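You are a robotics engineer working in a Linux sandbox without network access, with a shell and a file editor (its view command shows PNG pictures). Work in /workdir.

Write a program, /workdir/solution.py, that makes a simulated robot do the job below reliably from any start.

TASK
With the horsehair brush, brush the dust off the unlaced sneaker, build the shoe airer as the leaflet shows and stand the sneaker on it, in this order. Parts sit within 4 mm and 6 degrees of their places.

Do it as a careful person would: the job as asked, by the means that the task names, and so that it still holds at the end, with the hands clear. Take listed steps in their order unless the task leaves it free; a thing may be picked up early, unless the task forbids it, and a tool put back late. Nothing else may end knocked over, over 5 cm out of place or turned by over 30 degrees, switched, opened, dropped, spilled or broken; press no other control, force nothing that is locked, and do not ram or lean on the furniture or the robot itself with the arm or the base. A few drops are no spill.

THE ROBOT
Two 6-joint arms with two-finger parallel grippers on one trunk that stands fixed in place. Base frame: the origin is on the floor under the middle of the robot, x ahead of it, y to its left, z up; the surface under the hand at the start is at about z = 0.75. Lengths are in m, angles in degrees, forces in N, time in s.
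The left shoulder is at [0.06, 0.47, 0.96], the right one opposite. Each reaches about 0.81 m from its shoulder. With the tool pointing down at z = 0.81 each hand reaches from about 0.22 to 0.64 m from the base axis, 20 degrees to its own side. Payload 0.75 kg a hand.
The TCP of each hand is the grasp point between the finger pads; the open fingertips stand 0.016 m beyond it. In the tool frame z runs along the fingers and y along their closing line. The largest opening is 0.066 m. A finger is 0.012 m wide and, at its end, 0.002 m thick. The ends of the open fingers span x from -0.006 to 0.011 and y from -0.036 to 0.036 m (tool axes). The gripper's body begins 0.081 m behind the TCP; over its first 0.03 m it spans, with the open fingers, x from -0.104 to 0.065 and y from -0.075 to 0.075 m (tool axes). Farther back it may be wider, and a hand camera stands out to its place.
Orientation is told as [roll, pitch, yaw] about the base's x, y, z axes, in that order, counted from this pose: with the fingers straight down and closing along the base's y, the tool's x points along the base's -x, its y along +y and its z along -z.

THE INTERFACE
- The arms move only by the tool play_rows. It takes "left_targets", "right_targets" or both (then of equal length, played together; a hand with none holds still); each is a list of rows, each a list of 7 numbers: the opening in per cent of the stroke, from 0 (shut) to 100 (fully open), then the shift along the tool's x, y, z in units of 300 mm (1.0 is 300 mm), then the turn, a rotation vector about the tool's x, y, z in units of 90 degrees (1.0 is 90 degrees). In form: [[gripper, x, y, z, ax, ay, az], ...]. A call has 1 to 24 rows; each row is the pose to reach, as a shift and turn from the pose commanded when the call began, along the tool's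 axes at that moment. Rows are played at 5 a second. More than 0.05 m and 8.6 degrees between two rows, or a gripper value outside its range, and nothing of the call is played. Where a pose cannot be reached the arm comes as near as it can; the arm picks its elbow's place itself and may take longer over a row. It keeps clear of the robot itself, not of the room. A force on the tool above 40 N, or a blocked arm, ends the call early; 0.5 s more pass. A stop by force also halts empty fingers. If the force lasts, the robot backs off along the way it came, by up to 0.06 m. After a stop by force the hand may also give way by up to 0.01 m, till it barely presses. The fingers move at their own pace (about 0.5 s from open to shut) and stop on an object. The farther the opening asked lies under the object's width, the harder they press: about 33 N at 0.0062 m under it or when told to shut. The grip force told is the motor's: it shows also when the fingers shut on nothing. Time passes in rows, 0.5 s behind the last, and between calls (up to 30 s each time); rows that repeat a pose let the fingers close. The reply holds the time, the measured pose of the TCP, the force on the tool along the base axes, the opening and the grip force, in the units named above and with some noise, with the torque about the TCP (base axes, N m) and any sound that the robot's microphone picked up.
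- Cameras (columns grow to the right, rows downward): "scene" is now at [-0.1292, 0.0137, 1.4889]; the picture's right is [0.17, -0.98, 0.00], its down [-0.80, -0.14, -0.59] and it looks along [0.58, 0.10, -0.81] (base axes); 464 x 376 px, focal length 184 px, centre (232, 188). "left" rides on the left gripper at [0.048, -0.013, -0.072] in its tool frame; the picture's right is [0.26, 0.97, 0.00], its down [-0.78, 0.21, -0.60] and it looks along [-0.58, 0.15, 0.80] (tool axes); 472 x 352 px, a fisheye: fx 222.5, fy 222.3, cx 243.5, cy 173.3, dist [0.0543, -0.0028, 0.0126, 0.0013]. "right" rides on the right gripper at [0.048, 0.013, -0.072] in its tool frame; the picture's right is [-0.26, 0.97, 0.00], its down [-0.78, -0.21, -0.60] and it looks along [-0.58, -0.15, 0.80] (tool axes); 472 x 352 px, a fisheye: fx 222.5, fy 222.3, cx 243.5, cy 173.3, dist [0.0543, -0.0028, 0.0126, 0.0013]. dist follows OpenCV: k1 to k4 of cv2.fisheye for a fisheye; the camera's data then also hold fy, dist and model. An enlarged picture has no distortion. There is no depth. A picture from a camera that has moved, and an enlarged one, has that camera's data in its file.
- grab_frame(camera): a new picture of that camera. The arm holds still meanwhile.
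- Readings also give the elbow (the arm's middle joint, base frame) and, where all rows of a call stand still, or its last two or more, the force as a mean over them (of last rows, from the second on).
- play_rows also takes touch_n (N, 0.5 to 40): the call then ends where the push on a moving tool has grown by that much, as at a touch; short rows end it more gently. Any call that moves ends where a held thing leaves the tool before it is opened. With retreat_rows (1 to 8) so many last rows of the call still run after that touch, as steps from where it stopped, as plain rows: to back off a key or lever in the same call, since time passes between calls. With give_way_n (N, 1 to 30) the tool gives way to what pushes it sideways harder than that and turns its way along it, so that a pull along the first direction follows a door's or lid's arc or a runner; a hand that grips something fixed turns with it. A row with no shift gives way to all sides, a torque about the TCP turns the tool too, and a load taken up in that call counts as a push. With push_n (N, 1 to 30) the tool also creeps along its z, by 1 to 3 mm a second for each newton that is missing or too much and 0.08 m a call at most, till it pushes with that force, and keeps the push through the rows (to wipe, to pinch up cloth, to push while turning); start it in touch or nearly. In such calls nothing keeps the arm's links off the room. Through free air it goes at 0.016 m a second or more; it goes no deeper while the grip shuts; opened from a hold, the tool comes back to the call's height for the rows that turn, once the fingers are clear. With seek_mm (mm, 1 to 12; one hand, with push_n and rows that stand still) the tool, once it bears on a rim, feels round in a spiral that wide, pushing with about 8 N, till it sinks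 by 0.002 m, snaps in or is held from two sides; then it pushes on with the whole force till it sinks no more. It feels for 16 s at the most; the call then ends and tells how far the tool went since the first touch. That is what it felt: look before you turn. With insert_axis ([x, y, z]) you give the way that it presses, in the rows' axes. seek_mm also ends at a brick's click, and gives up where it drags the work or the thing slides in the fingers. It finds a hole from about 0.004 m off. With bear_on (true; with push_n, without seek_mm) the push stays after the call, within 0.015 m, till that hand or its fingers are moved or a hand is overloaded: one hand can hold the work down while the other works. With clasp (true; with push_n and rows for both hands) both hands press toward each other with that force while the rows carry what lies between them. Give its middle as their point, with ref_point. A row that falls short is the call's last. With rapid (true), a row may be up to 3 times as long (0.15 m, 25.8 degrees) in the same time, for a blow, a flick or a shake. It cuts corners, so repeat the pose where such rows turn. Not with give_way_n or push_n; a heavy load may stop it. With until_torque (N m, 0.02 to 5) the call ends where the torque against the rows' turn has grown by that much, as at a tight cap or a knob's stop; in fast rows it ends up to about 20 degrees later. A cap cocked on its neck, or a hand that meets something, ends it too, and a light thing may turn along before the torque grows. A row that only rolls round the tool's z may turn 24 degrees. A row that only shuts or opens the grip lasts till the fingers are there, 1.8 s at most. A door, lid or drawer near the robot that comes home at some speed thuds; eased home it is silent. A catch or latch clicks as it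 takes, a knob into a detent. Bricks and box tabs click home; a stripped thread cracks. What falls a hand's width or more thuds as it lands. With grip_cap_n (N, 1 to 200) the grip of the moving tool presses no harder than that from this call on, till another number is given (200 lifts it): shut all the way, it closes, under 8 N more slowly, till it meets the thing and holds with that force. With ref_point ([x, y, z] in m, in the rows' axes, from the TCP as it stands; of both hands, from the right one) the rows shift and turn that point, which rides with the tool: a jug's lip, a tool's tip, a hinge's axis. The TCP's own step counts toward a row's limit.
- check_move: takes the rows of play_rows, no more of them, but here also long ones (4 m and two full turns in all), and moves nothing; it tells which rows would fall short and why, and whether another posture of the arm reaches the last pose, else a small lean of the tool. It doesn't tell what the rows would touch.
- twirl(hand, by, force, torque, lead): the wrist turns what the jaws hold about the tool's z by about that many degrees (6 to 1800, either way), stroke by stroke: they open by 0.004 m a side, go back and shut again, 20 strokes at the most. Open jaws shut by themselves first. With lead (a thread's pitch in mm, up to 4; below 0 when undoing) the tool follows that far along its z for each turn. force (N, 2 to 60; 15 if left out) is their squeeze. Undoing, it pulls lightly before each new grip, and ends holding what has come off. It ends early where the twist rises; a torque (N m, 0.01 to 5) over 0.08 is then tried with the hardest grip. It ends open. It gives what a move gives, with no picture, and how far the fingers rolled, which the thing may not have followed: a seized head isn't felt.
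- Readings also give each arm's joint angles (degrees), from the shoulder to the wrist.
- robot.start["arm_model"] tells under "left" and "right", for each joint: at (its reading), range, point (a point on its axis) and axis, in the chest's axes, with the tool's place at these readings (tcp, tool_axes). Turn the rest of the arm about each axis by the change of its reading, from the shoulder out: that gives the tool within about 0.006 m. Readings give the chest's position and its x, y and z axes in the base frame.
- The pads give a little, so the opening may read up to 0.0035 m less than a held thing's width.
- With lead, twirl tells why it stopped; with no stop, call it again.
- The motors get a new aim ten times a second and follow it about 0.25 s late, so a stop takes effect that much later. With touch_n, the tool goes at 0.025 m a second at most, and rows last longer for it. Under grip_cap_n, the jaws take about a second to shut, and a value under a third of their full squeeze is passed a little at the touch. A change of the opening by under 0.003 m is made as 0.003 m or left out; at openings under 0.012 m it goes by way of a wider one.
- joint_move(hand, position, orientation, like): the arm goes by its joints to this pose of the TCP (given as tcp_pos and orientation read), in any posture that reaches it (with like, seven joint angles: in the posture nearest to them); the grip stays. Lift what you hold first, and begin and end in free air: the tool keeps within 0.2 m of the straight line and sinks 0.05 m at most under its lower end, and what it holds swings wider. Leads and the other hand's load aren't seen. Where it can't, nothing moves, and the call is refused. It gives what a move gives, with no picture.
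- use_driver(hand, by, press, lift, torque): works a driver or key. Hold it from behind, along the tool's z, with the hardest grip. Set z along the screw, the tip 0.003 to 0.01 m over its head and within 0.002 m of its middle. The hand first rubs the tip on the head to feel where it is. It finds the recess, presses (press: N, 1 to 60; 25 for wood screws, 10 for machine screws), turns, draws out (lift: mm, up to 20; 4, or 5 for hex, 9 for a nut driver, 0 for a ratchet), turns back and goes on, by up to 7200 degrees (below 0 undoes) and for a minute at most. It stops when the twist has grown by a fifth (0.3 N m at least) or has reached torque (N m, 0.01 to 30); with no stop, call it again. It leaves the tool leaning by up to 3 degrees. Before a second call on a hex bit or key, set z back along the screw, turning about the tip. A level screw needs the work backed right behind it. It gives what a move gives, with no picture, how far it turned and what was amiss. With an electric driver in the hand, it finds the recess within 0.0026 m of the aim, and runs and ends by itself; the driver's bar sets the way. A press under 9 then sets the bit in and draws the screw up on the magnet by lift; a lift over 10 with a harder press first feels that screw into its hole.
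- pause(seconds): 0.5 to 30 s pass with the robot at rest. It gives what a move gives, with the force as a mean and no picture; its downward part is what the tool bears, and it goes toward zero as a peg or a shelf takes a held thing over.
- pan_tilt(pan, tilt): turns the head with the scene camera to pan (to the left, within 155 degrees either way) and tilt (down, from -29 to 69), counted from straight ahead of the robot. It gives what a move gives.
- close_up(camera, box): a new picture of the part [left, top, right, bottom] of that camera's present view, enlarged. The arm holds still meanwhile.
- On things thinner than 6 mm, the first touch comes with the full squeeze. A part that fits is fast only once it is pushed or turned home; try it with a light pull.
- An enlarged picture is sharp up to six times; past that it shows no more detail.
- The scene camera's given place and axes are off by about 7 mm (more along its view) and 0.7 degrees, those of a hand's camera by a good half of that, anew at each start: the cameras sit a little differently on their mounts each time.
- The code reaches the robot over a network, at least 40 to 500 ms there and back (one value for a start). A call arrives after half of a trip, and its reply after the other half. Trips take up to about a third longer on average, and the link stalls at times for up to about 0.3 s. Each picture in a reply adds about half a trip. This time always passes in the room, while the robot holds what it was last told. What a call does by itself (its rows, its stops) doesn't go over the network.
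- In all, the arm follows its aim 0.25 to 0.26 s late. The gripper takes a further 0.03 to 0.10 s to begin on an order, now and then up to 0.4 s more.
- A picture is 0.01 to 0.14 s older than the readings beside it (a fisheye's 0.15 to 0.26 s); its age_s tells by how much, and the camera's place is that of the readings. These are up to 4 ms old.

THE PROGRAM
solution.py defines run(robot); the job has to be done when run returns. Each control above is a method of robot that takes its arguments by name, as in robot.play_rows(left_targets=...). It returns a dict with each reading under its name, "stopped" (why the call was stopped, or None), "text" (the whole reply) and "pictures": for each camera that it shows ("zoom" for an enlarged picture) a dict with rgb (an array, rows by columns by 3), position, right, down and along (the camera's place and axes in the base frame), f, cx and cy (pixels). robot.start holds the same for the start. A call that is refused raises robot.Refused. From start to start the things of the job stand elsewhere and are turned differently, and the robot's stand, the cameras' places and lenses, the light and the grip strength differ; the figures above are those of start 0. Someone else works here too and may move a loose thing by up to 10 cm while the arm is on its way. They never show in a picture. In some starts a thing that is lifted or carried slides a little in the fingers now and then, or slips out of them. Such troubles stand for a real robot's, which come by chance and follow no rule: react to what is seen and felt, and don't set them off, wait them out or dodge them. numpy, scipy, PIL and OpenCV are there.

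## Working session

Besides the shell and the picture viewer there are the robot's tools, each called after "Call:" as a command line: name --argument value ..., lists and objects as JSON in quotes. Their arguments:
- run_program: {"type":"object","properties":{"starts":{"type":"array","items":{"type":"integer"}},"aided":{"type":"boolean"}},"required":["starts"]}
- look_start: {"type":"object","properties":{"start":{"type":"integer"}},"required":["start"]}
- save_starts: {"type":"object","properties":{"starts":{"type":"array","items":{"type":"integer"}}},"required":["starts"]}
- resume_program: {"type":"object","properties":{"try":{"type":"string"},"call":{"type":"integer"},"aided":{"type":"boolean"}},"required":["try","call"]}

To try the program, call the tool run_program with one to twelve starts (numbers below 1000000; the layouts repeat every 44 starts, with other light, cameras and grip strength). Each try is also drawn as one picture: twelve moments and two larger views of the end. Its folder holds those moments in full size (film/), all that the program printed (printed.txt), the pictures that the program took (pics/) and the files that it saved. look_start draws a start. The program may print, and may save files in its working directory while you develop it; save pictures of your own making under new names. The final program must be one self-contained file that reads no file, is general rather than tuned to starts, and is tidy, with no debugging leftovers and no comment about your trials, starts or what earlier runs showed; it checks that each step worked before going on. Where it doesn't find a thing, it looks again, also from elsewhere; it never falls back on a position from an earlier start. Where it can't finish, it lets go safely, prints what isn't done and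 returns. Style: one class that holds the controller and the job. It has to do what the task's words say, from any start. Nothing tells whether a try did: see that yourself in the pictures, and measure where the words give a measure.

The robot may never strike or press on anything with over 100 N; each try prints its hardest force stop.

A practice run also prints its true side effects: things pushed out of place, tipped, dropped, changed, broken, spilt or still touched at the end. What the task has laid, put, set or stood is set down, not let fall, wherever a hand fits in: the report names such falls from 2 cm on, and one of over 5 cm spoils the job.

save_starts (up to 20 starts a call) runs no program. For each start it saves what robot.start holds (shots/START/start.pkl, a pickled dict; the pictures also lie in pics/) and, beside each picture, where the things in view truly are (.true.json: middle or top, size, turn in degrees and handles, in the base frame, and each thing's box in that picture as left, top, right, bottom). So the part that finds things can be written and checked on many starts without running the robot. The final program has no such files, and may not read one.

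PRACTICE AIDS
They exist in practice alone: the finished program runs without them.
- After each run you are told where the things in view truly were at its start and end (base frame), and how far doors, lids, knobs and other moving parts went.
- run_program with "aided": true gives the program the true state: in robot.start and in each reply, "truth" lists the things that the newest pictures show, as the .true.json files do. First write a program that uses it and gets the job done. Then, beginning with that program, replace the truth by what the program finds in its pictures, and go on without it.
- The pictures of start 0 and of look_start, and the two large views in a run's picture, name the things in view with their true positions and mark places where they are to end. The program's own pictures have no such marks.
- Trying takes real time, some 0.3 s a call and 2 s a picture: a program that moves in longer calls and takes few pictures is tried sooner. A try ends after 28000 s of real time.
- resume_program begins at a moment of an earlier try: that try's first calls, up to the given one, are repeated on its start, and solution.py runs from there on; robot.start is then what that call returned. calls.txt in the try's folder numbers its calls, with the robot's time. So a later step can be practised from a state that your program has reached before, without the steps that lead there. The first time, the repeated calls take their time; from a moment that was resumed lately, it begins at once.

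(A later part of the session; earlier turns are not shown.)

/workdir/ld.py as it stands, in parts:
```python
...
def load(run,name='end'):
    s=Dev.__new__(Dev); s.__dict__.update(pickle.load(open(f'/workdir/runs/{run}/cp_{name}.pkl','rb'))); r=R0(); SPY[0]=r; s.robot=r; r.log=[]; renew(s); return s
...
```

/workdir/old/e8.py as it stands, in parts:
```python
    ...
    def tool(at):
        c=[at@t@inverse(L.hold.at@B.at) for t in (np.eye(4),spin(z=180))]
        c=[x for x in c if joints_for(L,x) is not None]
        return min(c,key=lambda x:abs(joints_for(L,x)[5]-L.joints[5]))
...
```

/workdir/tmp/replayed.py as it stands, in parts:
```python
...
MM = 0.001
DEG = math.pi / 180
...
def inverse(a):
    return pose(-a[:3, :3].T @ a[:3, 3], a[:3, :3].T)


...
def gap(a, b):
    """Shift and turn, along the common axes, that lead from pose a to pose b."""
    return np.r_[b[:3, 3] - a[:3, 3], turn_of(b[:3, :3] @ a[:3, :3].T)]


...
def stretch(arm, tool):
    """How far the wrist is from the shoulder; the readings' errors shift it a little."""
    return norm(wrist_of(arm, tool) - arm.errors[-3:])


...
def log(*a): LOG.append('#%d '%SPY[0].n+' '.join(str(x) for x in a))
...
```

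```bash
cd /workdir && grep -E "^#(6[4-9]|[7-9][0-9]|1[0-3][0-9]) " runs/030_start107/dev.txt | grep -vE " m (slat|side|heel|foot)" | cut -c1-240
```

```text
#66  m brush OK 135/142 s0.93 (375 -288 899.1 y65.1) TRUE(-39 -326 920 y65 t12) err(0.8 -1.2 -0.5) tool[ 0.5 -0.1  0.2  0.3 -0.5 -0. ] [ 1.3  0.2 -1.3 -0.2  0.1  0.2] 0.2s
#67  m sneaker OK 187/338 s0.48 (629 189 750.0 y-85.3) TRUE(213 148 814 y-85 t0) err(1.4 0.5 -1.5)  sneaker[-0.4 -0.3  0.   0.   0.  -0.3] 0.1s
#67 PICK sneaker left cost 15.0 grasp [-65.  35.  79.   9.  -9.   8.] lean 0 t=125
#69  m sneaker BAD 57/341 s0.12 (629 189 750.0 y-85.3) TRUE(280 166 814 y-79 t0) err(-65.6 -17.5 -1.5) tool[0. 0. 0. 0. 0. 0.] sneaker[0. 0. 0. 0. 0. 0.] 0.1s
#69 TROUBLE RuntimeError('the sneaker is not where it was') watch<pick<pick<carry<bring<brush_sneaker t=133
#69 CHECKPOINT t1
#69 RECOVER
#70 PUT brush right (0 -60 4.0 y90.0)
#73  m brush OK 157/163 858/901 s0.97 (417 -12 798.0 y90.3) TRUE(2 -55 819 y90 t1) err(0.3 -0.0 -0.2) tool[-0.5 -0.2  0.2 -0.2  0.1  0. ] [-0.5  0.1 -0.1  0.5 -0.7 -0.3] foot[-0.1 -0.   0.   0.   0.   0. ] 0.3s
#73   off place [ 5.2 -2.4 38.  -0.8 -0.6  0.1] F [2 0 2]
#76  m brush OK 150/160 925/1029 s0.95 (417 -18 772.1 y90.3) TRUE(1 -61 793 y90 t1) err(0.5 0.3 -0.1) tool[ 0.4  0.2  0.8  0.1 -0.1  0. ] [ 0.3 -0.1  0.7  0.8 -0.1 -0. ] foot[ 0.  -0.1  0.   0.   0.  -0. ] 0.5s
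#76   off place [-0.6 -1.7 12.1 -1.  -0.4  0.1] F [0 1 3]
#79  m brush OK 151/161 944/1056 s0.93 (416 -18 760.7 y90.2) TRUE(1 -60 782 y90 t1) err(0.6 0.0 -0.5) tool[-0.  -0.2 -0.5 -0.   0.1  0. ] [-0.2  0.1 -0.1 -0.8  0.7  0.1] foot[-0.   0.1  0.   0.   0.   0. ] 0.4s
#79   off place [-0.1 -1.1  0.7  0.7  0.3 -0. ] F [ -7 -10   5]
#83  m brush OK 135/140 s0.91 (416 -17 760.0 y89.7) TRUE(1 -60 781 y89 t0) err(0.1 0.2 -0.2)  brush[ 0.9  0.2  0.   0.   0.  -0.5] 0.2s
#83 RELEASED brush off [ 0.2 -0.9  0.   0.   0.  -0.5] misplaced [0.3 1.3 0. ] TRUE(1 -60 781 y89 t0) err(0.1 0.2 -0.2) t=158
#93  m brush OK 138/140 s0.94 (416 -17 760.0 y89.6) TRUE(1 -60 781 y89 t0) err(-0.0 0.2 -0.2)  brush[-0.1 -0.   0.   0.   0.  -0.1] 0.1s
#94  m sneaker BAD 28/337 s0.05 (629 189 750.0 y-85.3) TRUE(297 171 814 y-78 t0) err(-82.6 -22.6 -1.5)  sneaker[0. 0. 0. 0. 0. 0.] 0.2s
#94  m sneaker BAD 45/349 s0.09 (629 189 750.0 y-85.3) TRUE(297 171 814 y-78 t0) err(-82.6 -22.6 -1.5)  sneaker[0. 0. 0. 0. 0. 0.] 0.2s
#94 FIND sneaker
#95 FOUND (713 212 750.0 y-78.1)TRUE(297 171 814 y-78 t0) err(1.6 0.4 -1.5)
#96  m brush OK 137/140 s0.97 (416 -17 760.0 y89.6) TRUE(1 -60 781 y89 t0) err(-0.0 0.1 -0.2)  brush[ 0.  -0.1  0.   0.   0.  -0. ] 0.1s
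#96 PICK brush right cost 1.8 grasp [ 38.   0.  37.   0. -12.   0.] lean 0 t=158
#98  m brush OK 54/56 s0.92 (417 -17 760.0 y90.2) TRUE(1 -60 781 y89 t0) err(1.0 0.6 -0.2) tool[-0.4  0.4  0.2 -0.1  0.1  0.1] brush[ 1.   0.5  0.  -0.   0.   0.6] 0.2s
#100  m brush OK 63/67 s0.87 (417 -16 760.0 y90.1) TRUE(1 -60 781 y89 t0) err(0.7 1.0 -0.2) tool[ 0.2  0.3 -0.  -0.  -0.1 -0. ] brush[-0.2  0.5  0.  -0.   0.  -0.1] 0.2s
#103  picked w=39.2
#106  m brush OK 135/142 s0.89 (373 -288 898.0 y65.0) TRUE(-41 -325 919 y65 t12) err(1.1 -1.4 -0.6) tool[-0.2 -0.4 -0.4  0.1 -0.2 -0. ] [ 1.5  0.3 -1.3  0.1 -0.1  0.2] 0.2s
#107  m sneaker OK 190/318 s0.59 (713 212 750.0 y-78.2) TRUE(297 171 814 y-78 t0) err(1.1 0.1 -1.5)  sneaker[-0.6 -0.3  0.   0.   0.  -0.2] 0.1s
#107 PICK sneaker left cost 21.4 grasp [-65. -35.  79.  -9.  -9.  -8.] lean 21 t=184
#109  m sneaker OK 182/296 s0.62 (713 212 750.0 y-78.1) TRUE(297 171 814 y-78 t0) err(1.2 0.3 -1.5) tool[-0.9  0.2 -1.5  0.1  0.   0.1] sneaker[ 0.2  0.3  0.   0.1 -0.   0.1] 0.1s
#111  m sneaker OK 178/285 s0.63 (713 212 750.0 y-78.1) TRUE(297 171 814 y-78 t0) err(1.1 0.2 -1.5) tool[-0.8  0.1 -1.1  0.1  0.   0.1] sneaker[-0.   0.1  0.   0.1 -0.1  0.1] 0.1s
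#114  picked w=9.4
#115  m sneaker OK 155/207 s0.76 (730 221 780.6 y-76.5) TRUE(297 176 842 y-77 t15) err(1.5 1.1 -1.0) tool[ 0.1  0.3  0.5 -0.1  0.   0. ] [-0.9  0.  -0.3  3.8 -1.6 -2.4] 0.1s
#115 STATION 16 cost 4.4 (375 143 865.0 y112.3) 3s
#116 STOP stopped in row 4 (left hand): the force on the tool passed its limit at 40 N (the readings are from after the stop); the commanded pose is now the mea
#116 TROUBLE RuntimeError('the left hand was stopped') play<drive<travel<clean<clean<brush_sneaker t=205
#116 CHECKPOINT t2
#116 RECOVER
#116 PUT sneaker left (220 220 -6.0 y-75.0)
#118  m sneaker OK 182/267 s0.64 (634 266 766.4 y-74.3) TRUE(218 223 830 y-75 t1) err(-0.3 0.9 -1.1) tool[-1.  -0.7 -1.   0.2 -0.1  0. ] [ 0.5 -0.2  1.4 -2.3  0.2  0.1] 0.2s
#118   off place [-2.7  0.7 16.4  1.5  0.8  0.5] F [16 -4 -5]
#120  m sneaker OK 185/277 s0.60 (637 262 769.9 y-74.8) TRUE(221 220 833 y-76 t2) err(-0.0 0.8 -0.6) tool[-0.1 -0.1  0.2  0.1  0.   0. ] [-0.  -0.   0.3 -0.2  0.  -0. ] 0.1s
#120   off place [ 2.2  2.5 19.9  0.9 -0.2 -0. ] F [-13   3  -3]
#122  m sneaker OK 190/274 s0.66 (637 263 751.0 y-76.5) TRUE(219 221 814 y-77 t0) err(-0.0 0.2 -0.5) tool[-0.4 -0.1 -0.   0.1 -0.1 -0. ] [ 0.1 -0.   0.1 -2.2  1.5  1.9] 0.2s
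#122   off place [ 0.7  3.1  1.   3.2  0.3 -1.8] F [-10   3   4]
#126  m sneaker OK 197/330 s0.60 (635 262 750.0 y-77.2) TRUE(219 221 814 y-77 t0) err(1.1 0.3 -1.5)  sneaker[ 1.  -1.   0.   0.   0.  -2.4] 0.1s
#126 RELEASED sneaker off [ 1.2  0.7  0.   0.   0.  -2.4] misplaced [3.5 6.4 0. ] TRUE(219 221 814 y-77 t0) err(1.1 0.3 -1.5) t=221
#126 PUT brush right (0 -60 4.0 y90.0)
#129  m brush OK 154/161 875/931 s0.92 (415 -13 792.2 y90.5) TRUE(0 -57 813 y90 t0) err(-0.1 0.9 -0.0) tool[ 0.   0.5  1.7  0.  -0.1 -0. ] [ 0.2 -0.   0.5  0.3 -1.4 -0.2] foot[-0.1 -0.   0.   0.   0.  -0. ] 0.4s
#129   off place [ 4.5  0.3 32.2 -0.3 -1.5  0.3] F [-1 -1  2]
#132  m brush OK 149/160 936/1031 s0.89 (416 -18 772.8 y90.4) TRUE(1 -60 794 y90 t2) err(0.0 0.1 -0.4) tool[ 0.1 -0.5 -1.4 -0.1  0.2  0.1] [-0.3  0.  -0.3  0.8  1.2 -0.1] foot[ 0.1 -0.1  0.   0.   0.  -0. ] 0.4s
#132   off place [-0.4 -1.  12.8 -0.5  1.4  0.2] F [ -7 -11   1]
#135  m brush OK 149/160 940/1059 s0.94 (416 -17 760.4 y90.2) TRUE(1 -60 782 y90 t1) err(0.2 0.1 -0.8) tool[-0.2 -0.   0.   0.  -0.  -0. ] [-0.2  0.1  0.1 -0.8 -0.1  0.1] foot[-0.   0.1  0.   0.   0.   0. ] 0.3s
#135   off place [ 0.1 -0.7  0.4  0.7 -0.1 -0. ] F [1 1 5]
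#139  m brush OK 134/140 s0.95 (416 -17 760.0 y90.0) TRUE(1 -60 781 y90 t0) err(0.0 0.1 -0.2)  brush[ 0.8  0.1  0.   0.   0.  -0.2] 0.2s
#139 RELEASED brush off [ 0.1 -0.8  0.   0.   0.  -0.2] misplaced [0.1 1.  0. ] TRUE(1 -60 781 y90 t0) err(0.0 0.1 -0.2) t=242
```

```bash
cd /workdir && cat > tmp/a3.py <<'E'
from ld import *
L=pickle.load(open('/workdir/runs/030_start107/log.pkl','rb'))
for i in range(112,118):
    n,kw,r=L[i]; print(i,n,len(kw.get('left_targets',[])),r.get('left_tcp_pos'),r.get('left_orientation'),r.get('left_joint angles'),r.get('left_force'),r.get('left_torque'))
print(np.array(L[116][1]['left_targets'])[:8].round(3)); print(L[116][2]['text'][:500])
s=load('030_start107','t2'); A=s.arms[0]; print(stretch(A,A.tool.at),(A.limits/DEG).round(),(A.errors[:12]/DEG).round(1),A.errors[-3:]/MM)
E
./py tmp/a3.py; ls runs/030_start107/ | grep m011
```

```text
112 play_rows 8 [0.667, 0.2611, 0.8265] [12.9, -5.7, -92.5] [18.4, 62.9, 0.0, 31.6, 1.9, 71.6, -73.9] [-13.7, 4.6, 0.5] [0.14, 0.15, 0.0]
113 play_rows 2 [0.6673, 0.2612, 0.8266] [12.9, -5.7, -92.6] [18.4, 63.0, 0.0, 31.4, 1.9, 71.7, -73.9] [-15.5, 4.6, 2.4] [0.13, 0.16, 0.05]
114 play_rows 5 [0.6617, 0.2652, 0.843] [11.4, -5.4, -92.4] [18.2, 62.0, 0.0, 30.1, 2.1, 75.6, -74.0] [7.7, -3.2, -6.8] [0.07, 0.04, 0.03]
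115 close_up 0 None None None None None
116 play_rows 24 [0.6499, 0.2696, 0.8419] [8.5, -4.5, -91.7] [18.2, 60.7, 0.0, 32.4, 1.9, 77.5, -73.5] [-4.3, 1.7, -0.8] [0.14, 0.29, 0.02]
117 play_rows 7 [0.5828, 0.3109, 0.8434] [-4.9, -8.5, -88.4] [13.5, 48.3, 0.0, 56.0, 9.6, 78.3, -77.5] [16.1, -4.2, -5.0] [0.22, 0.15, 0.02]
[[ 0.    0.   -0.01  0.01  0.01  0.   -0.  ]
 [ 0.    0.   -0.01 -0.08  0.01  0.   -0.  ]
 [ 0.   -0.   -0.01 -0.17  0.01  0.   -0.  ]
 [ 0.   -0.01  0.   -0.27  0.   -0.   -0.  ]
 [ 0.   -0.03 -0.03 -0.26  0.01  0.01 -0.06]
 [ 0.   -0.05 -0.05 -0.27  0.01  0.01 -0.13]
 [ 0.   -0.07 -0.07 -0.27  0.02  0.01 -0.19]
 [ 0.   -0.09 -0.09 -0.27  0.02  0.02 -0.26]]
clock: 205.0
left_tcp_pos: [0.6499, 0.2696, 0.8419]
left_orientation: [8.5, -4.5, -91.7]
left_force: [-4.3, 1.7, -0.8]
left_torque: [0.14, 0.29, 0.02]
left_gripper_width: 0.0094
left_finger_force: 20.5
left_joint angles: [18.2, 60.7, 0.0, 32.4, 1.9, 77.5, -73.5]
left_elbow: [0.3359, 0.3792, 1.0552]
right_tcp_pos: [0.3912, -0.2579, 0.9253]
right_orientation: [-0.1, 0.4, 64.3]
right_force: [1.2, 0.7, 0.9]
right_torque: [-0.03, 0.15, 0.01]
right_gripper_width: 0.0392
right_finger_force: 19.6
right_
0.5951147410435649 [[-175.  175.]
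 [-104.   70.]
 [   2.  178.]
 [-175.  175.]
 [-105.  126.]
 [-175.  175.]] [-0.  -0.8  0.1 -0.5  0.2  4.4  0.  -0.7 -0.3 -0.6  0.   0. ] [-0.52  5.38  0.66]
m0111_41.jpg
m0115_42.jpg
m0118_43.jpg
```

```bash
cd /workdir && grep -E "^#(25[6-9]|2[6-9][0-9]|3[0-6][0-9]) " runs/030_start97/dev.txt | grep -vE " m (slat|side|heel|foot)" | cut -c1-220; cat /tmp/bash_jobs.1000/91bceb39f512/rc
```

```text
#256  m sneaker OK 211/345 s0.63 (417 8 806.8 y-81.1) TRUE(111 -31 870 y-82 t10) err(1.0 0.9 -1.3) tool[-1.  -0.1  0.1  0.   0.  -0.1] [ 0.4 -0.   0.7 -1.4  3.1  3.3] 0.2s
#256 CLEAN 11 gain 0.035 [35.] [60] holds [ -1.   0.   6. -10.  24.   6.] [  5.   0.  -1.   6. -29.   1.] t=592
#256 TROUBLE RuntimeError('the brush or the sneaker has turned in the fingers') clean<clean<brush_sneaker t=592
#256 CHECKPOINT t1
#256 RECOVER
#256 PUT sneaker left (219 217 -5.9 y-75.5)
#258  m sneaker OK 200/302 s0.66 (526 265 795.3 y-74.7) TRUE(214 222 859 y-76 t2) err(-1.5 3.1 -1.2) tool[-2.8  0.4 -1.   0.2  0.1  0. ] [ 3.   0.2 -0.8 -0.1 -0.3  0. ] 0.1s
#258   off place [-3.8 -1.7 45.2  0.1 -0.5  0. ] F [0 0 0]
#260  m sneaker OK 202/304 s0.68 (527 258 768.4 y-74.9) TRUE(216 215 832 y-76 t2) err(-2.0 3.3 -1.1) tool[-0.8 -0.4  0.2  0.   0.1 -0. ] [ 0.3  0.   0.3  0.  -0.  -0.1] 0.2s
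#260   off place [ 2.7 -2.7 18.4 -0.2 -0.  -0.2] F [-8  1  0]
#262  m sneaker OK 198/302 s0.66 (533 262 752.8 y-73.7) TRUE(221 219 816 y-75 t2) err(-1.8 2.9 -0.8) tool[-0.7 -0.1  0.1  0.  -0.  -0. ] [ 0.1 -0.   0.  -0.2 -0.3  0.2] 0.1s
#262   off place [ 1.1  4.   2.7  0.6 -0.4  1. ] F [-4  1  8]
#266  m sneaker OK 194/332 s0.58 (533 262 750.1 y-73.1) TRUE(221 218 814 y-74 t0) err(-1.7 3.4 -1.4)  sneaker[ 3.6 -0.3  0.  -0.  -0.   1.6] 0.2s
#266 RELEASED sneaker off [1.2 3.4 0.  0.  0.  1.6] misplaced [2.6 7.  0. ] TRUE(221 218 814 y-74 t0) err(-1.7 3.4 -1.4) t=609
#266 PUT brush right (-0 -60 4.0 y90.0)
#270  m brush OK 181/186 773/809 s0.98 (316 -19 801.6 y91.7) TRUE(2 -61 822 y90 t4) err(-0.1 0.4 0.3) tool[-0.2 -3.5 -2.1 -0.4  0.1  0.2] [ 0.9  0.1  0.4 -1.8 -0.5 -1.3] foot[-0.  -0.1  0.   0.   0.  -0. ] 0.4s
#270   off place [-0.7 -2.  41.6 -2.5  0.1  1. ] F [0 1 2]
#273  m brush OK 174/177 884/941 s0.99 (317 -20 771.0 y90.3) TRUE(3 -62 792 y89 t2) err(0.7 0.2 -0.2) tool[-0.4 -1.1 -1.6 -0.2  0.2 -0. ] [-0.   0.2 -0.9 -1.8  0.4 -0.7] foot[0.  0.2 0.  0.  0.  0. ] 0.4s
#273   off place [-2.  -3.5 11.  -1.8  0.3 -0.5] F [-5 -5  2]
#276  m brush OK 172/177 935/980 s0.93 (315 -19 760.0 y90.5) TRUE(2 -60 781 y90 t0) err(0.8 -0.4 -0.2) tool[ 0.4 -0.6 -0.7 -0.  -0.  -0.1] [ 0.  -0.   0.1  1.3 -0.3  0.4] foot[0. 0. 0. 0. 0. 0.] 0.4s
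#276   off place [-0.4 -1.7 -0.   0.9 -0.2 -0.3] F [-7 -8  8]
#280  m brush OK 134/141 s0.94 (316 -18 760.0 y90.2) TRUE(3 -60 781 y89 t0) err(0.2 0.1 -0.2)  brush[ 2.4  0.1  0.   0.   0.  -0.6] 0.2s
#280 RELEASED brush off [ 0.1 -2.4  0.   0.   0.  -0.6] misplaced [0.3 2.9 0. ] TRUE(3 -60 781 y89 t0) err(0.2 0.1 -0.2) t=629
#290  m brush OK 137/141 s0.94 (316 -18 760.0 y90.1) TRUE(3 -60 781 y89 t0) err(0.3 0.2 -0.2)  brush[ 0.2  0.1  0.   0.   0.  -0.1] 0.2s
#291  m sneaker OK 203/332 s0.61 (533 262 750.1 y-73.1) TRUE(221 218 814 y-74 t0) err(-1.8 3.3 -1.4)  sneaker[-0.  -0.1 -0.  -0.  -0.   0. ] 0.2s
#292  m brush OK 134/141 s0.95 (316 -18 760.0 y90.1) TRUE(3 -60 781 y89 t0) err(0.3 0.2 -0.2)  brush[-0.1  0.   0.   0.   0.   0. ] 0.2s
#292 PICK brush right cost 1.6 grasp [41.  0. 36.  0. -3.  0.] lean 0 t=629
#294  m brush OK 50/53 s0.91 (317 -18 760.0 y90.4) TRUE(3 -60 781 y89 t0) err(1.3 0.6 -0.2) tool[-1.2  1.6  3.   0.1 -0.   0.1] brush[ 1.   0.4 -0.  -0.   0.   0.3] 0.2s
#296  m brush OK 57/60 s0.95 (317 -18 760.0 y90.7) TRUE(3 -60 781 y89 t0) err(0.9 0.5 -0.2) tool[ 0.   0.5 -3.1 -0.1 -0.  -0. ] brush[-0.4 -0.1 -0.  -0.  -0.   0.3] 0.2s
#299  picked w=39.1
#302  m brush OK 118/122 s0.94 (276 -286 894.9 y59.2) TRUE(-41 -326 916 y58 t2) err(4.2 -1.2 -0.3) tool[ 1.3  0.5  0.5 -0.  -0.1 -0. ] [-0.7  0.1 -1.3 -0.1 -0.1  0.1] 0.3s
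#303  m sneaker OK 198/332 s0.59 (533 262 750.1 y-73.1) TRUE(221 218 814 y-74 t0) err(-1.8 3.3 -1.4)  sneaker[ 0.  0.  0. -0. -0.  0.] 0.2s
#303 PICK sneaker left cost 15.2 grasp [-65.  35.  79.   9.  -9.   8.] lean 0 t=650
#305  m sneaker OK 204/334 s0.59 (533 262 750.1 y-73.1) TRUE(221 218 814 y-74 t0) err(-1.8 3.4 -1.4) tool[-0.4  0.3 -0.2  0.1 -0.1  0. ] sneaker[ 0.1  0.1  0.   0.1 -0.2 -0. ] 0.2s
#307  m sneaker OK 196/321 s0.62 (533 262 750.2 y-73.0) TRUE(221 218 814 y-74 t0) err(-1.8 3.3 -1.3) tool[-0.1  0.  -0.1  0.  -0.   0. ] sneaker[ 0.2 -0.1  0.   0.  -0.2  0.1] 0.2s
#310  picked w=7.2
#311  m sneaker OK 198/296 s0.68 (536 266 771.9 y-72.0) TRUE(221 221 836 y-73 t1) err(-1.6 2.9 -1.7) tool[ 0.4  0.4  1.1  0.  -0.1  0. ] [ 0.   0.1 -1.3 -3.6 -0.2 -0.7] 0.2s
#311 STATION 12 cost 1.3 (343 2 822.0 y-87.5) 1s
#312 STOP stopped in row 6 (left hand): the held thing left the tool; the commanded pose is now the measured one
#312 TROUBLE RuntimeError('the left hand was stopped') play<drive<travel<clean<clean<brush_sneaker t=670
#312 CHECKPOINT t2
#312 RECOVER
#313 PUT brush right (0 -60 4.0 y90.0)
#316  m brush OK 142/148 874/955 s0.94 (311 -15 794.6 y90.9) TRUE(-3 -58 815 y90 t0) err(1.1 0.8 0.3) tool[-1.5 -0.1  0.8 -0.2  0.1  0. ] [ 0.1 -0.1  0.6  0.9 -1.6  0.1] foot[-0.1 -0.   0.   0.   0.  -0. ] 0.4s
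#316   off place [ 3.4  2.4 34.6 -0.9 -1.5  0.1] F [0 2 2]
#319  m brush OK 141/149 851/981 s0.88 (316 -20 769.1 y90.9) TRUE(2 -62 790 y90 t2) err(1.1 0.4 -0.1) tool[-0.1 -0.1 -2.3  0.1 -0.   0. ] [ 0.4 -0.  -0.5  0.6  1.1  0.1] foot[ 0. -0.  0.  0.  0. -0.] 0.4s
#319   off place [-2.  -2.6  9.1 -0.6  1.   0.2] F [-6 -9  0]
#322  m brush OK 143/148 805/958 s0.97 (315 -18 759.5 y90.3) TRUE(1 -60 782 y89 t1) err(1.2 0.4 -1.7) tool[ 0.5 -0.3  0.  -0.2 -0.1  0.1] [-0.3  0.   0.6 -0.2 -0.4  0. ] foot[0.1 0.1 0.  0.  0.  0. ] 0.4s
#322   off place [ 0.4 -1.5 -0.5 -0.2 -0.2 -0.5] F [ 1  1 10]
#326  m brush OK 136/141 s0.96 (315 -18 760.0 y90.2) TRUE(1 -59 781 y90 t0) err(0.8 -0.5 -0.2)  brush[ 1.   0.5  0.   0.   0.  -0.5] 0.2s
#326 RELEASED brush off [ 0.5 -1.   0.   0.   0.  -0.5] misplaced [0.7 1.5 0. ] TRUE(1 -59 781 y90 t0) err(0.8 -0.5 -0.2) t=693
#336  m brush OK 136/141 s0.95 (315 -18 760.0 y90.1) TRUE(1 -59 781 y90 t0) err(0.9 -0.5 -0.2)  brush[ 0.1  0.   0.   0.   0.  -0.1] 0.2s
#337  m brush OK 136/141 s0.94 (315 -18 760.0 y90.2) TRUE(1 -59 781 y90 t0) err(0.9 -0.4 -0.2)  brush[-0.   0.1  0.   0.   0.   0.1] 0.2s
#337 PICK brush right cost 1.4 grasp [41.  0. 36.  0. -3.  0.] lean 0 t=693
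#339  m brush OK 53/55 s0.96 (316 -17 760.0 y90.6) TRUE(1 -59 781 y90 t0) err(1.7 0.4 -0.2) tool[-0.1  0.5  2.   0.1  0.1  0. ] brush[ 0.8  0.8 -0.  -0.   0.   0.4] 0.2s
#341  m brush OK 58/59 s0.98 (315 -17 760.0 y90.8) TRUE(1 -59 781 y90 t0) err(1.5 0.2 -0.2) tool[ 0.2  0.1 -0.3  0.1 -0.1 -0.2] brush[-0.2 -0.2 -0.  -0.  -0.   0.2] 0.2s
#344  picked w=39.1
#347  m brush BAD 75/133 s0.52 (276 -286 889.8 y59.5) TRUE(-38 -323 889 y59 t2) err(1.2 -4.1 21.6) tool[0. 0. 0. 0. 0. 0.] [0. 0. 0. 0. 0. 0.] 0.3s
#347  m brush OK 142/150 s0.96 (279 -282 867.4 y60.6) TRUE(-38 -323 889 y59 t2) err(4.2 -0.7 -0.8) tool[ 0.7 -0.2 -0.9 -0.   0.  -0. ] [-3.5  0.7 19.9  0.7 -2.3 -1.1] 0.4s
#347 FIND sneaker
#348 FOUND (537 325 750.0 y-70.7)TRUE(226 282 814 y-72 t0) err(-1.5 3.1 -1.5)
#348 PICK sneaker left cost 15.4 grasp [-65. -35.  79.  -9.  -9.  -8.] lean 0 t=713
#350  m sneaker OK 184/309 s0.60 (537 325 750.0 y-70.8) TRUE(226 282 814 y-72 t0) err(-1.8 3.0 -1.5) tool[1.2 0.9 1.8 0.1 0.  0.1] sneaker[-0.1  0.1  0.   0.2 -0.1 -0.1] 0.1s
#352  m sneaker OK 178/296 s0.59 (537 325 750.1 y-70.7) TRUE(226 282 814 y-72 t0) err(-1.9 3.0 -1.4) tool[ 1.   0.5  0.9  0.1  0.  -0. ] sneaker[ 0.   0.1  0.   0.1 -0.1  0. ] 0.1s
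#355  picked w=6.7
#356  m sneaker OK 180/283 s0.68 (531 330 767.7 y-71.9) TRUE(220 280 834 y-73 t4) err(-1.0 4.4 -3.9) tool[ 0.7 -2.   0.4  0.2  0.1  0. ] [ 1.4 -0.1  0.4 -0.1  4.2  0.7] 0.2s
#356 STATION 16 cost 4.1 (273 142 880.4 y97.5) 7s
#360  m sneaker BAD 173/389 s0.23 (270 140 884.2 y97.5) TRUE(-24 109 950 y97 t16) err(-3.5 -6.7 -5.4) tool[0. 0. 0. 0. 0. 0.] [0. 0. 0. 0. 0. 0.] 0.3s
#360  m sneaker OK 222/378 s0.51 (269 146 888.9 y97.7) TRUE(-24 109 950 y97 t16) err(-2.3 0.2 -1.2) tool[ 0.7  0.6  0.   0.   0.  -0. ] [-7.  -0.4 -2.6 -1.4  0.6  0.2] 0.3s
#368  m brush OK 139/154 s0.92 (282 -271 864.4 y61.0) TRUE(-36 -316 883 y60 t8) err(3.0 0.5 1.9) tool[-1.2  0.8  1.6 -0.2 -0.4 -0.1] [-1.4 -0.6 -0.   1.5 -9.3  0.3] 0.3s
#369  m sneaker OK 218/377 s0.50 (271 147 889.1 y98.1) TRUE(-24 109 950 y97 t16) err(-1.5 0.6 -0.9) tool[ 0.2  0.2  0.1 -0.   0.   0. ] [ 0.3  0.   0.1  0.   0.  -0.3] 0.3s
#369 CLEAN 16 gain 0.043 [43.] [64] holds [-6. -0. -2. -2.  5.  0.] [ -4.   0.  22.   2. -11.  -1.] t=774
#369 STATION 17 cost 2.4 (273 142 880.7 y96.0) 2scat: /tmp/bash_jobs.1000/91bceb39f512/rc: No such file or directory
```

```bash
cd /workdir && cat /tmp/bash_jobs.1000/91bceb39f512/rc; for r in 030_start97 030_start61 030_start107 030_start100 029_start223 029_start231; do echo == $r; awk '/PICK/{p=$1" "$3} /picked/{w=1} w&&/ m .* OK/{n=split($0,a,"["); h=a[3]; sub(/\].*/,"",h); printf "%s: %s | ", p, h; w=0} /TROUBLE/{printf "TROUBLE | "}' runs/$r/dev.txt | sed 's/  */ /g'; echo; done; cat > tmp/a3.py <<'E'
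from ld import *
L=pickle.load(open('/workdir/runs/030_start97/log.pkl','rb'))
for i in range(309,314):
    n,kw,r=L[i]; print(i,n,r.get('clock'),len(kw.get('left_targets',[])),r.get('left_tcp_pos'),r.get('left_orientation'),r.get('left_gripper_width'))
print((np.array(L[312][1]['left_targets'])[:8]*[1,300,300,300,90,90,90]).round()); print(L[312][2]['text'][-400:])
E
./py tmp/a3.py
```

```text
0
== 030_start97
#36 brush: -1.6 -0.3 -1.2 -0.7 -1.2 0.2 | #48 sneaker: 12.9 -0.4 -2.5 -0.7 3.9 -0.2 | #68 sneaker: -0. -0. -0.6 -3.8 -0.1 -0.6 | TROUBLE | #292 brush: -0.7 0.1 -1.3 -0.1 -0.1 0.1 | #303 sneaker: 0. 0.1 -1.3 -3.6 -0.2 -0.7 | TROUBLE | #337 brush: -3.5 0.7 19.9 0.7 -2.3 -1.1 | #348 sneaker: 1.4 -0.1 0.4 -0.1 4.2 0.7 | #563 sneaker: -0.8 0.1 -1.8 -2.9 -0. -0.6 | TROUBLE | #606 brush: -1.2 0.4 0.7 3. -0.3 0.2 | #618 sneaker: -0.8 0.1 -1.1 -3.4 0.1 -0.3 | #700 side: 0. 0.2 -2.1 0.1 -0. -0.1 | #721 side: 1. 0.2 -2.3 -0.4 -0.2 -0.2 | #742 heel: -1.7 -0.1 -0.5 0.1 -1.4 0.7 | #763 heel: 0.2 0.2 -0.8 0.4 -1. 0.1 | #784 slat: 0.6 0.2 -0.6 -0.1 -1. -0.2 | #804 slat: 0.2 0.2 -1.5 -0.2 -0.9 0. | #825 slat: -0.6 0.5 -1.3 -0.3 -0.2 0. | #846 slat: 0.5 0.5 0.1 -0.3 -0.6 -0.1 | #868 slat: -0.1 0.4 -0.6 -0.2 -0.6 -0. | #889 slat: -0.7 0.5 0.9 -0.2 -0.5 0.2 | #916 sneaker: -1.7 0.1 -1.4 0.6 0.5 1.3 | 
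== 030_start61
#36 brush: 0.2 -0.9 2. 0.2 0.9 0.4 | #57 brush: 1.2 -0.4 -1.4 2.9 -2.9 0.7 | #69 sneaker: -0.5 0. 0.1 -5.5 -1.9 0. | #302 sneaker: 0.6 -0.1 0.8 -2.2 0.6 1.3 | TROUBLE | #479 brush: 1.5 -0.3 -0.2 2.4 0.1 -0.1 | #492 sneaker: 0.1 -0.1 0.8 -2.9 0. 0.8 | #625 brush: 0.1 -0.2 -0.8 -0.1 -0.2 0.2 | #648 side: 0.6 0.2 -0.2 0.2 -0.3 0. | #670 side: 0.3 0.1 -1.8 -0.3 0. 0. | #691 heel: -1.7 0. -0.1 -0.2 0.9 -0. | #711 heel: -0.9 0.3 -1.6 0.9 -0.5 -0. | #732 slat: 0.6 0.2 -0.2 -0.2 -0.4 -0.2 | #752 slat: -0.3 0.3 -0.5 -0. -0.2 0.4 | #773 slat: -1. 1.2 -3.1 -0.8 -1. -0.4 | #793 slat: -0.3 0.2 -0.5 -0.2 -0.2 -0. | TROUBLE | #814 slat: | #846 slat: -0.3 0.1 0.6 -0. -0.3 0.3 | #868 slat: -1.1 0. -1. -0.1 -0.1 0. | #889 slat: -1.5 0.5 0.9 -0.3 -0.6 -0.3 | #916 sneaker: -0.9 0.2 -2.2 1.5 -0.1 1. | 
== 030_start107
#36 brush: 1. 0.8 2.6 0.4 0.3 0.4 | #56 brush: 1.3 0.2 -1.3 -0.2 0.1 0.2 | TROUBLE | #96 brush: 1.5 0.3 -1.3 0.1 -0.1 0.2 | #107 sneaker: -0.9 0. -0.3 3.8 -1.6 -2.4 | TROUBLE | #151 brush: 1. 0.2 -1.2 0.2 -0.2 -0.4 | #163 sneaker: -0.6 0.2 -2.1 -3.8 -0.1 -0.8 | #415 sneaker: -0.7 -0. -0.1 -3. 0.7 1.2 | #692 side: -1.1 0.3 0.4 0. -0.2 -0.1 | #713 side: -1.2 -0. -1.6 -0.5 0.2 0. | #734 heel: -0.9 0.2 0.3 0.4 -0.5 -0. | #754 heel: -1.4 0.3 -1.2 0.1 -0.4 0.2 | #775 slat: 0.4 0.4 -0.7 -0.3 -0.3 0.1 | #795 slat: 0.1 0.3 -1.1 -0.2 -0.2 -0.2 | #816 slat: -0.7 0.3 1.1 -0.2 -0.3 0.3 | #837 slat: -0.4 0.4 0.1 -0.4 -0.3 -0.2 | #858 slat: -0.2 0.4 -0. -0.3 -0.2 -0. | #879 slat: -1.6 0.4 1. -0.3 -0.6 0.1 | #906 sneaker: -1. 0.1 -1.6 2.2 -0.5 1.2 | 
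== 030_start100
TROUBLE | #53 brush: -1.5 0.2 -3.6 -1.8 -1.4 0.4 | #74 brush: -0.2 -0.1 -1. 3.5 0.3 0.1 | #86 sneaker: -0.5 -0.1 -3.3 -0.1 0.7 -0. | #306 sneaker: -2.2 0.1 -0.8 -3.4 1.2 0.1 | TROUBLE | #500 brush: -0. 0.4 0.6 4.7 0.1 0.9 | #512 sneaker: -1.1 0.1 -1.6 -0.9 0.5 0.6 | #632 brush: -2.7 0. -1. -0.2 -0.7 0.4 | TROUBLE | TROUBLE | TROUBLE | 
== 029_start223
TROUBLE | #55 brush: -0.3 -0. 0.3 -0.5 -0.1 0.2 | #66 sneaker: -0.5 0.1 -1. -1.5 -0.3 -0.6 | #286 sneaker: -1. 0.1 -2.5 -0.9 0.5 0.5 | TROUBLE | TROUBLE | #412 brush: 0.1 -0.1 -1. 1.9 -0.5 0.1 | #422 sneaker: -0.5 0. -0.8 -2.1 0. 1.2 | TROUBLE | #613 brush: -0.8 -0.1 1.1 -2.5 4.8 -1. | #624 sneaker: -0.3 0. -0.4 -2.6 0.3 1.2 | #745 brush: -0.4 0. -0.9 1.9 0.1 -0.1 | #768 side: -0.7 0.2 0.4 -0.2 -0. 0.2 | #789 side: -1. 0.4 -0.3 0.3 -0.1 0.2 | #810 heel: -0.2 0. -0.2 -0.1 2.3 0.2 | #832 slat: -0.8 0.1 0.7 0. -1.8 -0.4 | #853 slat: -0. 0. -0.2 -0.1 -0.6 -0.2 | #874 slat: 0.3 0.4 -0.4 -0.3 -0.1 0.1 | #895 slat: -0.8 0.4 -0. -0.3 -0.2 0. | #916 slat: -0.3 0.4 0.3 -0.3 -0.4 0.2 | #952 sneaker: -0.8 0.1 -1.4 1.6 4.5 0.2 | 
== 029_start231
#36 brush: 0.6 0.1 1.1 0.4 0.7 0.1 | #57 brush: -0.9 -0.1 -0.8 1.6 0.3 0.2 | #67 sneaker: 0.2 0.1 -1.6 -1. 0.4 -1. | #311 sneaker: 0.1 0. -1. -0.3 0.2 1. | #527 brush: -1. -0.1 -0.7 0.7 0.3 -0.1 | #550 side: -1.1 0.3 -0.5 0.2 -0.1 -0. | #571 side: -0.8 0.2 -0.3 -0.6 0.1 -0.1 | #592 heel: -0.5 0.1 -0.3 -0.1 -0.3 -0.4 | #612 heel: -0.1 0.5 -1.8 0.6 -0.5 0.4 | #633 slat: -0.3 0.1 -0.7 -0.1 -0.3 0.3 | #654 slat: -0.2 0.2 -1. -0.2 -0.4 0.3 | #675 slat: 0.3 0.5 -2.1 -0. -0.7 -0. | #697 slat: -0.4 0.3 -1.3 -0.2 -0.4 0.2 | #719 slat: -0.9 0. -1.4 0. 0.2 0.1 | #746 sneaker: 0.1 0.1 -1. 1.4 0.6 0.7 | 
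309 play_rows 664.8 2 [0.5511, 0.3217, 0.8185] [10.6, -6.7, -69.0] 0.0079
310 play_rows 666.4 5 [0.5496, 0.3244, 0.8422] [10.1, -5.9, -69.6] 0.0072
311 close_up None 0 None None None
312 play_rows 670.5 14 [0.5173, 0.2684, 0.9379] [7.1, -6.9, -71.1] 0.0
313 play_rows 675.2 20 [0.2832, 0.6609, 1.0713] [5.9, 1.8, 39.3] 0.0
[[   0.   -2.    6.  -29.   -0.    0.   -0.]
 [   0.   -4.   13.  -59.   -0.    0.   -1.]
 [   0.   -6.   19.  -88.   -1.    1.   -1.]
 [   0.  -27.  -13.  -87.    2.    0.    0.]
 [   0.  -47.  -39.  -90.    5.   -1.    2.]
 [   0.  -71.  -62.  -96.    6.   -2.    3.]
 [   0.  -90.  -92.  -87.    9.   -2.    5.]
 [   0. -110. -118.  -90.   11.   -3.    6.]]
right_joint angles: [41.9, -3.6, 0.0, 120.5, 2.3, 60.5, -15.0]
right_elbow: [0.0901, -0.4429, 1.263]
left joints allow a turn about the tool's z of: [120.0, -220.0]
chest position: [0.0001, -0.0001, 0.96]
chest axes: [[1.0, 0.0, 0.0], [0.0, 1.0, 0.0], [0.0, 0.0, 1.0]]
head pan, tilt: [-0.1, 55.0]
stopped in row 6 (left hand): the held thing left the tool; the commanded pose is now the measured one
```

```bash
cd /workdir && cat > tmp/a3.py <<'E'
import pickle,numpy as np
for run in ('030_start97','030_start61','030_start107','030_start100','029_start223','029_start231'):
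    L=pickle.load(open(f'/workdir/runs/{run}/log.pkl','rb'))
    print(run,[np.round(np.median([r[a+'_finger_force'] for n,kw,r in L if r.get(a+'_finger_force',0)>5]),1) for a in ('left','right')], {l for n,kw,r in L for l in r.get('text','').split('\n') if 'sound' in l or 'hear' in l or 'thud' in l})
    if run.endswith('97'):
        for i in list(range(342,348))+list(range(52,58))+list(range(72,80)):
            n,kw,r=L[i]; print('  ',i,n,r.get('clock'),[(k[:1],len(v)) for k,v in kw.items() if 'targets' in k],r.get('left_gripper_width'),r.get('right_gripper_width'),r.get('left_finger_force'),r.get('right_finger_force'))
E
./py tmp/a3.py; grep -E "^#(4[8-9]|[5-8][0-9]) " runs/030_start97/dev.txt | cut -c1-200; cat runs/030_start97/printed.txt | head -5; ls runs/030_start97 | grep -v jpg
```

```text
030_start97 [np.float64(22.0), np.float64(22.0)] set()
   342 play_rows 706.8 [('r', 7)] 0.0 0.0583 17.7 0.1
   343 play_rows 708.0 [('r', 2)] 0.0 0.0391 17.3 21.5
   344 play_rows 710.2 [('r', 5)] 0.0 0.0391 17.4 22.4
   345 play_rows 713.3 [('r', 12)] 0.0 0.0391 17.5 21.5
   346 grab_frame None [] None None None None
   347 close_up None [] None None None None
   52 play_rows 99.0 [('l', 6)] 0.036 0.0394 0.0 22.0
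   53 close_up None [] None None None None
   54 play_rows 101.9 [('l', 9)] 0.036 0.0394 0.0 21.9
   55 play_rows 102.9 [('l', 2)] 0.0362 0.0394 1.4 22.3
   56 play_rows 104.1 [('l', 2)] 0.0161 0.0394 21.7 22.0
   57 play_rows 105.8 [('l', 5)] 0.007 0.0394 22.2 21.5
   72 close_up None [] None None None None
   73 play_rows 136.3 [('l', 8)] 0.036 0.0394 0.1 21.7
   74 play_rows 137.9 [('l', 2)] 0.0079 0.0394 22.0 22.0
   75 play_rows 139.6 [('l', 5)] 0.0072 0.0394 22.1 21.5
   76 close_up None [] None None None None
   77 play_rows 147.9 [('l', 24)] 0.0101 0.0394 21.9 22.4
   78 play_rows 149.3 [('l', 4)] 0.0101 0.0394 22.5 21.8
   79 play_rows 150.2 [('l', 1)] 0.0101 0.0394 21.8 21.9
030_start61 [np.float64(33.0), np.float64(32.9)] set()
030_start107 [np.float64(20.0), np.float64(20.0)] set()
030_start100 [np.float64(33.0), np.float64(32.9)] set()
029_start223 [np.float64(28.0), np.float64(26.3)] set()
029_start231 [np.float64(26.0), np.float64(26.0)] set()
#48  m sneaker OK 217/328 s0.61 (536 150 750.0 y102.3) TRUE(223 102 814 y101 t0) err(-0.2 4.5 -1.5)  sneaker[-0.4 -0.3  0.   0.   0.  -0. ] 0.1s
#48 PICK sneaker left cost 33.7 grasp [-78.  36.  78.   8.   1.   8.] lean -21 t=88
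#51  m sneaker OK 198/274 s0.67 (536 150 750.0 y102.4) TRUE(223 102 814 y101 t0) err(-0.3 4.6 -1.5) tool[0. 0. 0. 0. 0. 0.] sneaker[-0.1 -0.   0.  -0.1  0.   0.1] 0.1s
#53  m sneaker OK 175/226 s0.69 (536 150 750.1 y102.4) TRUE(223 102 814 y101 t0) err(-0.3 4.6 -1.4) tool[0. 0. 0. 0. 0. 0.] sneaker[-0.1 -0.   0.  -0.1  0.  -0. ] 0.1s
#57  picked w=7.0
#57 PUT sneaker left (220 220 -6.0 y-75.0)
#60  m sneaker BAD 96/305 s0.13 (527 265 787.9 y-74.5) TRUE(209 237 849 y-75 t4) err(5.6 -11.5 1.4) tool[0. 0. 0. 0. 0. 0.] [0. 0. 0. 0. 0. 0.] 0.1s
#60  m sneaker OK 194/303 s0.66 (518 284 785.4 y-73.6) TRUE(209 237 849 y-75 t4) err(-2.5 3.1 -1.2) tool[-3.2  2.2  0.3  0.1  0.   0.2] [12.9 -0.4 -2.5 -0.7  3.9 -0.2] 0.2s
#60   off place [-21.6  -6.   35.4  -0.    3.6   0.6] F [ 6 -2 -5]
#62  m sneaker OK 204/300 s0.68 (531 266 763.6 y-74.1) TRUE(218 223 828 y-75 t1) err(-1.5 2.5 -1.9) tool[-0.8 -0.5  0.   0.   0.   0. ] [-0.2 -0.  -0.  -1.3 -0.2 -0.2] 0.1s
#62   off place [-1.1  1.4 13.6  1.5  0.2  0.1] F [-9  3 -1]
#64  m sneaker OK 202/300 s0.66 (530 263 752.8 y-74.2) TRUE(219 220 816 y-76 t3) err(-1.8 2.8 -0.7) tool[-0.8  0.3  0.5  0.   0.   0. ] [ 0.3 -0.  -0.3  0.1  0.2  0. ] 0.1s
#64   off place [ 2.  -0.1  2.8  0.3 -0.1 -0. ] F [-12   4   9]
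#68  m sneaker OK 205/330 s0.62 (529 262 750.0 y-74.7) TRUE(217 219 814 y-76 t0) err(-1.2 2.6 -1.5)  sneaker[-1.3 -3.1  0.   0.   0.  -0.5] 0.2s
#68 RELEASED sneaker off [ 2.6 -2.1  0.   0.   0.  -0.5] misplaced [3.2 3.3 0. ] TRUE(217 219 814 y-76 t0) err(-1.2 2.6 -1.5) t=127
#68 PICK sneaker left cost 13.1 grasp [-65.  35.  79.   9.  -9.   8.] lean 0 t=127
#70  m sneaker OK 207/329 s0.61 (529 262 750.0 y-74.8) TRUE(217 219 814 y-76 t0) err(-1.2 2.7 -1.5) tool[-0.2  1.   0.5  0.   0.  -0. ] sneaker[ 0.2  0.2  0.   0.2 -0.2 -0. ] 0.2s
#72  m sneaker OK 192/318 s0.61 (529 262 750.1 y-74.7) TRUE(217 219 814 y-76 t0) err(-1.3 2.6 -1.4) tool[ 0.1  0.   0.1 -0.   0.1  0. ] sneaker[ 0.1  0.   0.   0.1 -0.1  0.1] 0.2s
#75  picked w=7.2
#76  m sneaker OK 202/298 s0.67 (528 266 769.6 y-73.6) TRUE(212 220 835 y-75 t1) err(0.3 3.6 -2.9) tool[-0.7 -0.2  0.8  0.  -0.1  0.1] [-0.  -0.  -0.6 -3.8 -0.1 -0.6] 0.2s
#76 STATION 0 cost 2.4 (413 142 852.2 y62.6) 2s
#80  m sneaker BAD 18/231 s0.13 (417 142 858.0 y62.9) TRUE(107 97 890 y64 t36) err(8.6 10.6 29.1) tool[0. 0. 0. 0. 0. 0.] [0. 0. 0. 0. 0. 0.] 0.2s
#80  m sneaker BAD 38/213 s0.18 (417 142 858.0 y62.9) TRUE(107 97 890 y64 t36) err(8.6 10.6 29.1) tool[0. 0. 0. 0. 0. 0.] [0. 0. 0. 0. 0. 0.] 0.3s
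#80  m sneaker OK 135/211 s0.54 (395 111 839.5 y65.1) TRUE(107 97 890 y64 t36) err(-2.5 0.2 1.1) tool[ 0.3  0.7  0.6 -0.   0.  -0.1] [-1.8  1.   8.6 -1.8  2.8  3.6] 0.2s
#88  m brush OK 117/124 s0.91 (275 -283 897.3 y-120.6) TRUE(-39 -323 917 y-121 t7) err(2.9 -0.4 1.0) tool[-0.   0.1  0.5 -0.1 -0.3 -0.1] [-0.3 -0.  -0.4  0.   0.   0. ] 0.2s
#89  m sneaker OK 154/219 s0.65 (401 115 840.6 y66.1) TRUE(110 100 892 y65 t34) err(-2.2 0.7 1.2) tool[ 0.  -0.1  0.1  0.1  0.1 -0. ] [-0.4  0.1  0.6  1.2 -0.9 -1.9] 0.2s
done 1833.9
calls.txt
cp_brush_sneaker.pkl
cp_build_airer.pkl
cp_end.pkl
cp_prepare.pkl
cp_return_brush.pkl
cp_stand_sneaker.pkl
cp_t1.pkl
cp_t2.pkl
cp_t3.pkl
dev.txt
film
film.png
hv.pkl
log.pkl
pics
printed.txt
snap.pkl
solution.py
tools.pkl
```

```bash
cd /workdir && cat > tmp/a4.py <<'E'
from ld import *
U=np.r_[[MM]*3,[DEG]*3]
for run in sys.argv[1:]:
    R=pickle.load(open(f'/workdir/runs/{run}/tools.pkl','rb'))
    for an in ('left','right'):
        rows=[r for r in R if r['arm']==an]; z=[]
        for r in rows:
            e=gap(np.eye(4),inverse(r['pred'])@r['tool']); sd=np.sqrt(np.diag(r['C'])+np.diag(r['R'])); z.append(e/sd)
            if abs(e/sd).max()>4 and len(sys.argv)<4: print('  ',an,r['n'],r['name'],r['caller'],(e/U).round(1),(sd/U).round(1),'sh %.2f'%r['share'])
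        z=np.array(z); print(run,an,len(rows),'rms z',np.sqrt((z**2).mean(0)).round(1),'max',abs(z).max(0).round(1))
E
./py tmp/a4.py 030_start{100,61,107,97} 029_start{223,231}; ./py tmp/a4.py 030_start100 030_start97
```

```text
030_start100 left 17 rms z [1.2 2.4 5.  1.5 1.5 0.8] max [ 2.3  5.5 10.3  2.9  4.5  1.7]
030_start100 right 51 rms z [1.  1.  1.4 0.8 0.8 0.6] max [3.2 4.7 4.1 1.9 2.4 1.3]
030_start61 left 43 rms z [1.  0.7 0.9 0.8 0.9 0.7] max [2.6 2.4 1.9 3.  3.1 2.7]
030_start61 right 81 rms z [0.8 0.5 0.4 0.5 0.5 0.4] max [2.8 1.5 1.7 1.9 1.6 1.1]
030_start107 left 23 rms z [1.1 1.1 0.8 1.3 1.  0.5] max [2.9 3.  1.6 3.4 2.1 1.9]
030_start107 right 97 rms z [0.5 0.4 0.6 0.6 0.6 0.3] max [1.3 1.4 2.3 2.  1.9 1.7]
030_start97 left 23 rms z [1.1 0.9 2.6 0.8 0.8 0.5] max [2.5 1.9 4.6 1.5 1.8 1.2]
030_start97 right 92 rms z [1.  0.9 1.6 1.  0.6 0.7] max [4.3 4.1 4.7 3.1 1.9 3.2]
029_start223 left 13 rms z [0.9 1.2 1.1 1.4 0.7 0.6] max [1.7 3.1 2.4 2.4 1.4 1.8]
029_start223 right 126 rms z [0.7 0.5 0.8 0.8 0.7 0.4] max [1.8 2.  4.2 2.6 1.9 1.3]
029_start231 left 48 rms z [1.2 0.8 1.  0.8 0.7 0.4] max [5.1 2.3 2.3 2.3 1.8 0.8]
029_start231 right 72 rms z [0.9 1.  1.1 1.1 0.8 0.4] max [4.2 4.4 2.7 2.8 2.7 1.5]
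   left 39 brush watch [ 1.6 -7.4 12.5  1.3  0.  -0.1] [2.1 1.4 2.8 0.5 0.3 0.3] sh 0.95
   left 56 brush watch [ 0.9 -7.7 13.9  1.5  0.1  0. ] [2.3 1.6 2.9 0.6 0.3 0.4] sh 0.95
   left 636 brush watch [-0.3 -0.7  4.4  0.   0.1 -0. ] [0.8 0.7 0.7 0.2 0.2 0.2] sh 0.91
   left 645 brush watch_load [ 0.3  0.5  2.2  1.1 -1.  -0.1] [0.8 0.7 0.9 0.4 0.2 0.2] sh 0.97
   left 657 side watch [  0.1   3.3 -10.7   0.1  -0.2  -0.1] [0.9 1.  1.  0.3 0.3 0.3] sh 0.81
   left 673 side watch [ 2.2  2.6 -9.7  0.2 -0.1 -0.2] [0.9 1.1 1.1 0.3 0.3 0.3] sh 0.81
   left 689 side watch [  0.1   3.6 -10.8   0.2  -0.2  -0.1] [1.  1.1 1.1 0.3 0.3 0.3] sh 0.79
030_start100 left 17 rms z [1.2 2.4 5.  1.5 1.5 0.8] max [ 2.3  5.5 10.3  2.9  4.5  1.7]
   right 34 foot calibrate_arm [-0.9  4.9  1.6 -0.  -0.3 -0.1] [1.  1.  0.9 0.3 0.3 0.3] sh 0.88
   right 628 brush watch_load [-0.9 -0.3  2.1  0.1  0.  -0. ] [0.6 0.5 0.5 0.2 0.2 0.2] sh 0.93
030_start100 right 51 rms z [1.  1.  1.4 0.8 0.8 0.6] max [3.2 4.7 4.1 1.9 2.4 1.3]
   left 704 side watch [-0.6 -0.4  3.1  0.3 -0.1  0. ] [0.7 0.8 0.7 0.3 0.2 0.2] sh 0.78
   left 723 side watch [-2.   1.  -5.6  0.5 -0.3  0.3] [1.  1.1 1.2 0.3 0.3 0.3] sh 0.80
   left 767 heel stop watch [-0.4 -0.3  2.7 -0.  -0.1  0. ] [0.7 0.7 0.7 0.2 0.2 0.2] sh 0.85
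030_start97 left 23 rms z [1.1 0.9 2.6 0.8 0.8 0.5] max [2.5 1.9 4.6 1.5 1.8 1.2]
   right 34 foot calibrate_arm [-0.9  3.7  1.  -0.3 -0.2 -0.2] [0.9 0.9 0.8 0.3 0.3 0.2] sh 0.88
   right 270 brush watch_load [-4.2 -0.4  0.5  0.2 -0.4 -0.2] [1.  1.  1.  0.3 0.3 0.3] sh 0.96
   right 296 brush watch [-0.8 -0.   3.3  0.1  0.1  0. ] [0.9 0.7 0.7 0.2 0.2 0.2] sh 0.85
   right 788 slat watch [ 0.3 -0.5  3.3  0.2 -0.2 -0.1] [0.8 0.7 0.7 0.2 0.3 0.3] sh 0.90
030_start97 right 92 rms z [1.  0.9 1.6 1.  0.6 0.7] max [4.3 4.1 4.7 3.1 1.9 3.2]
```

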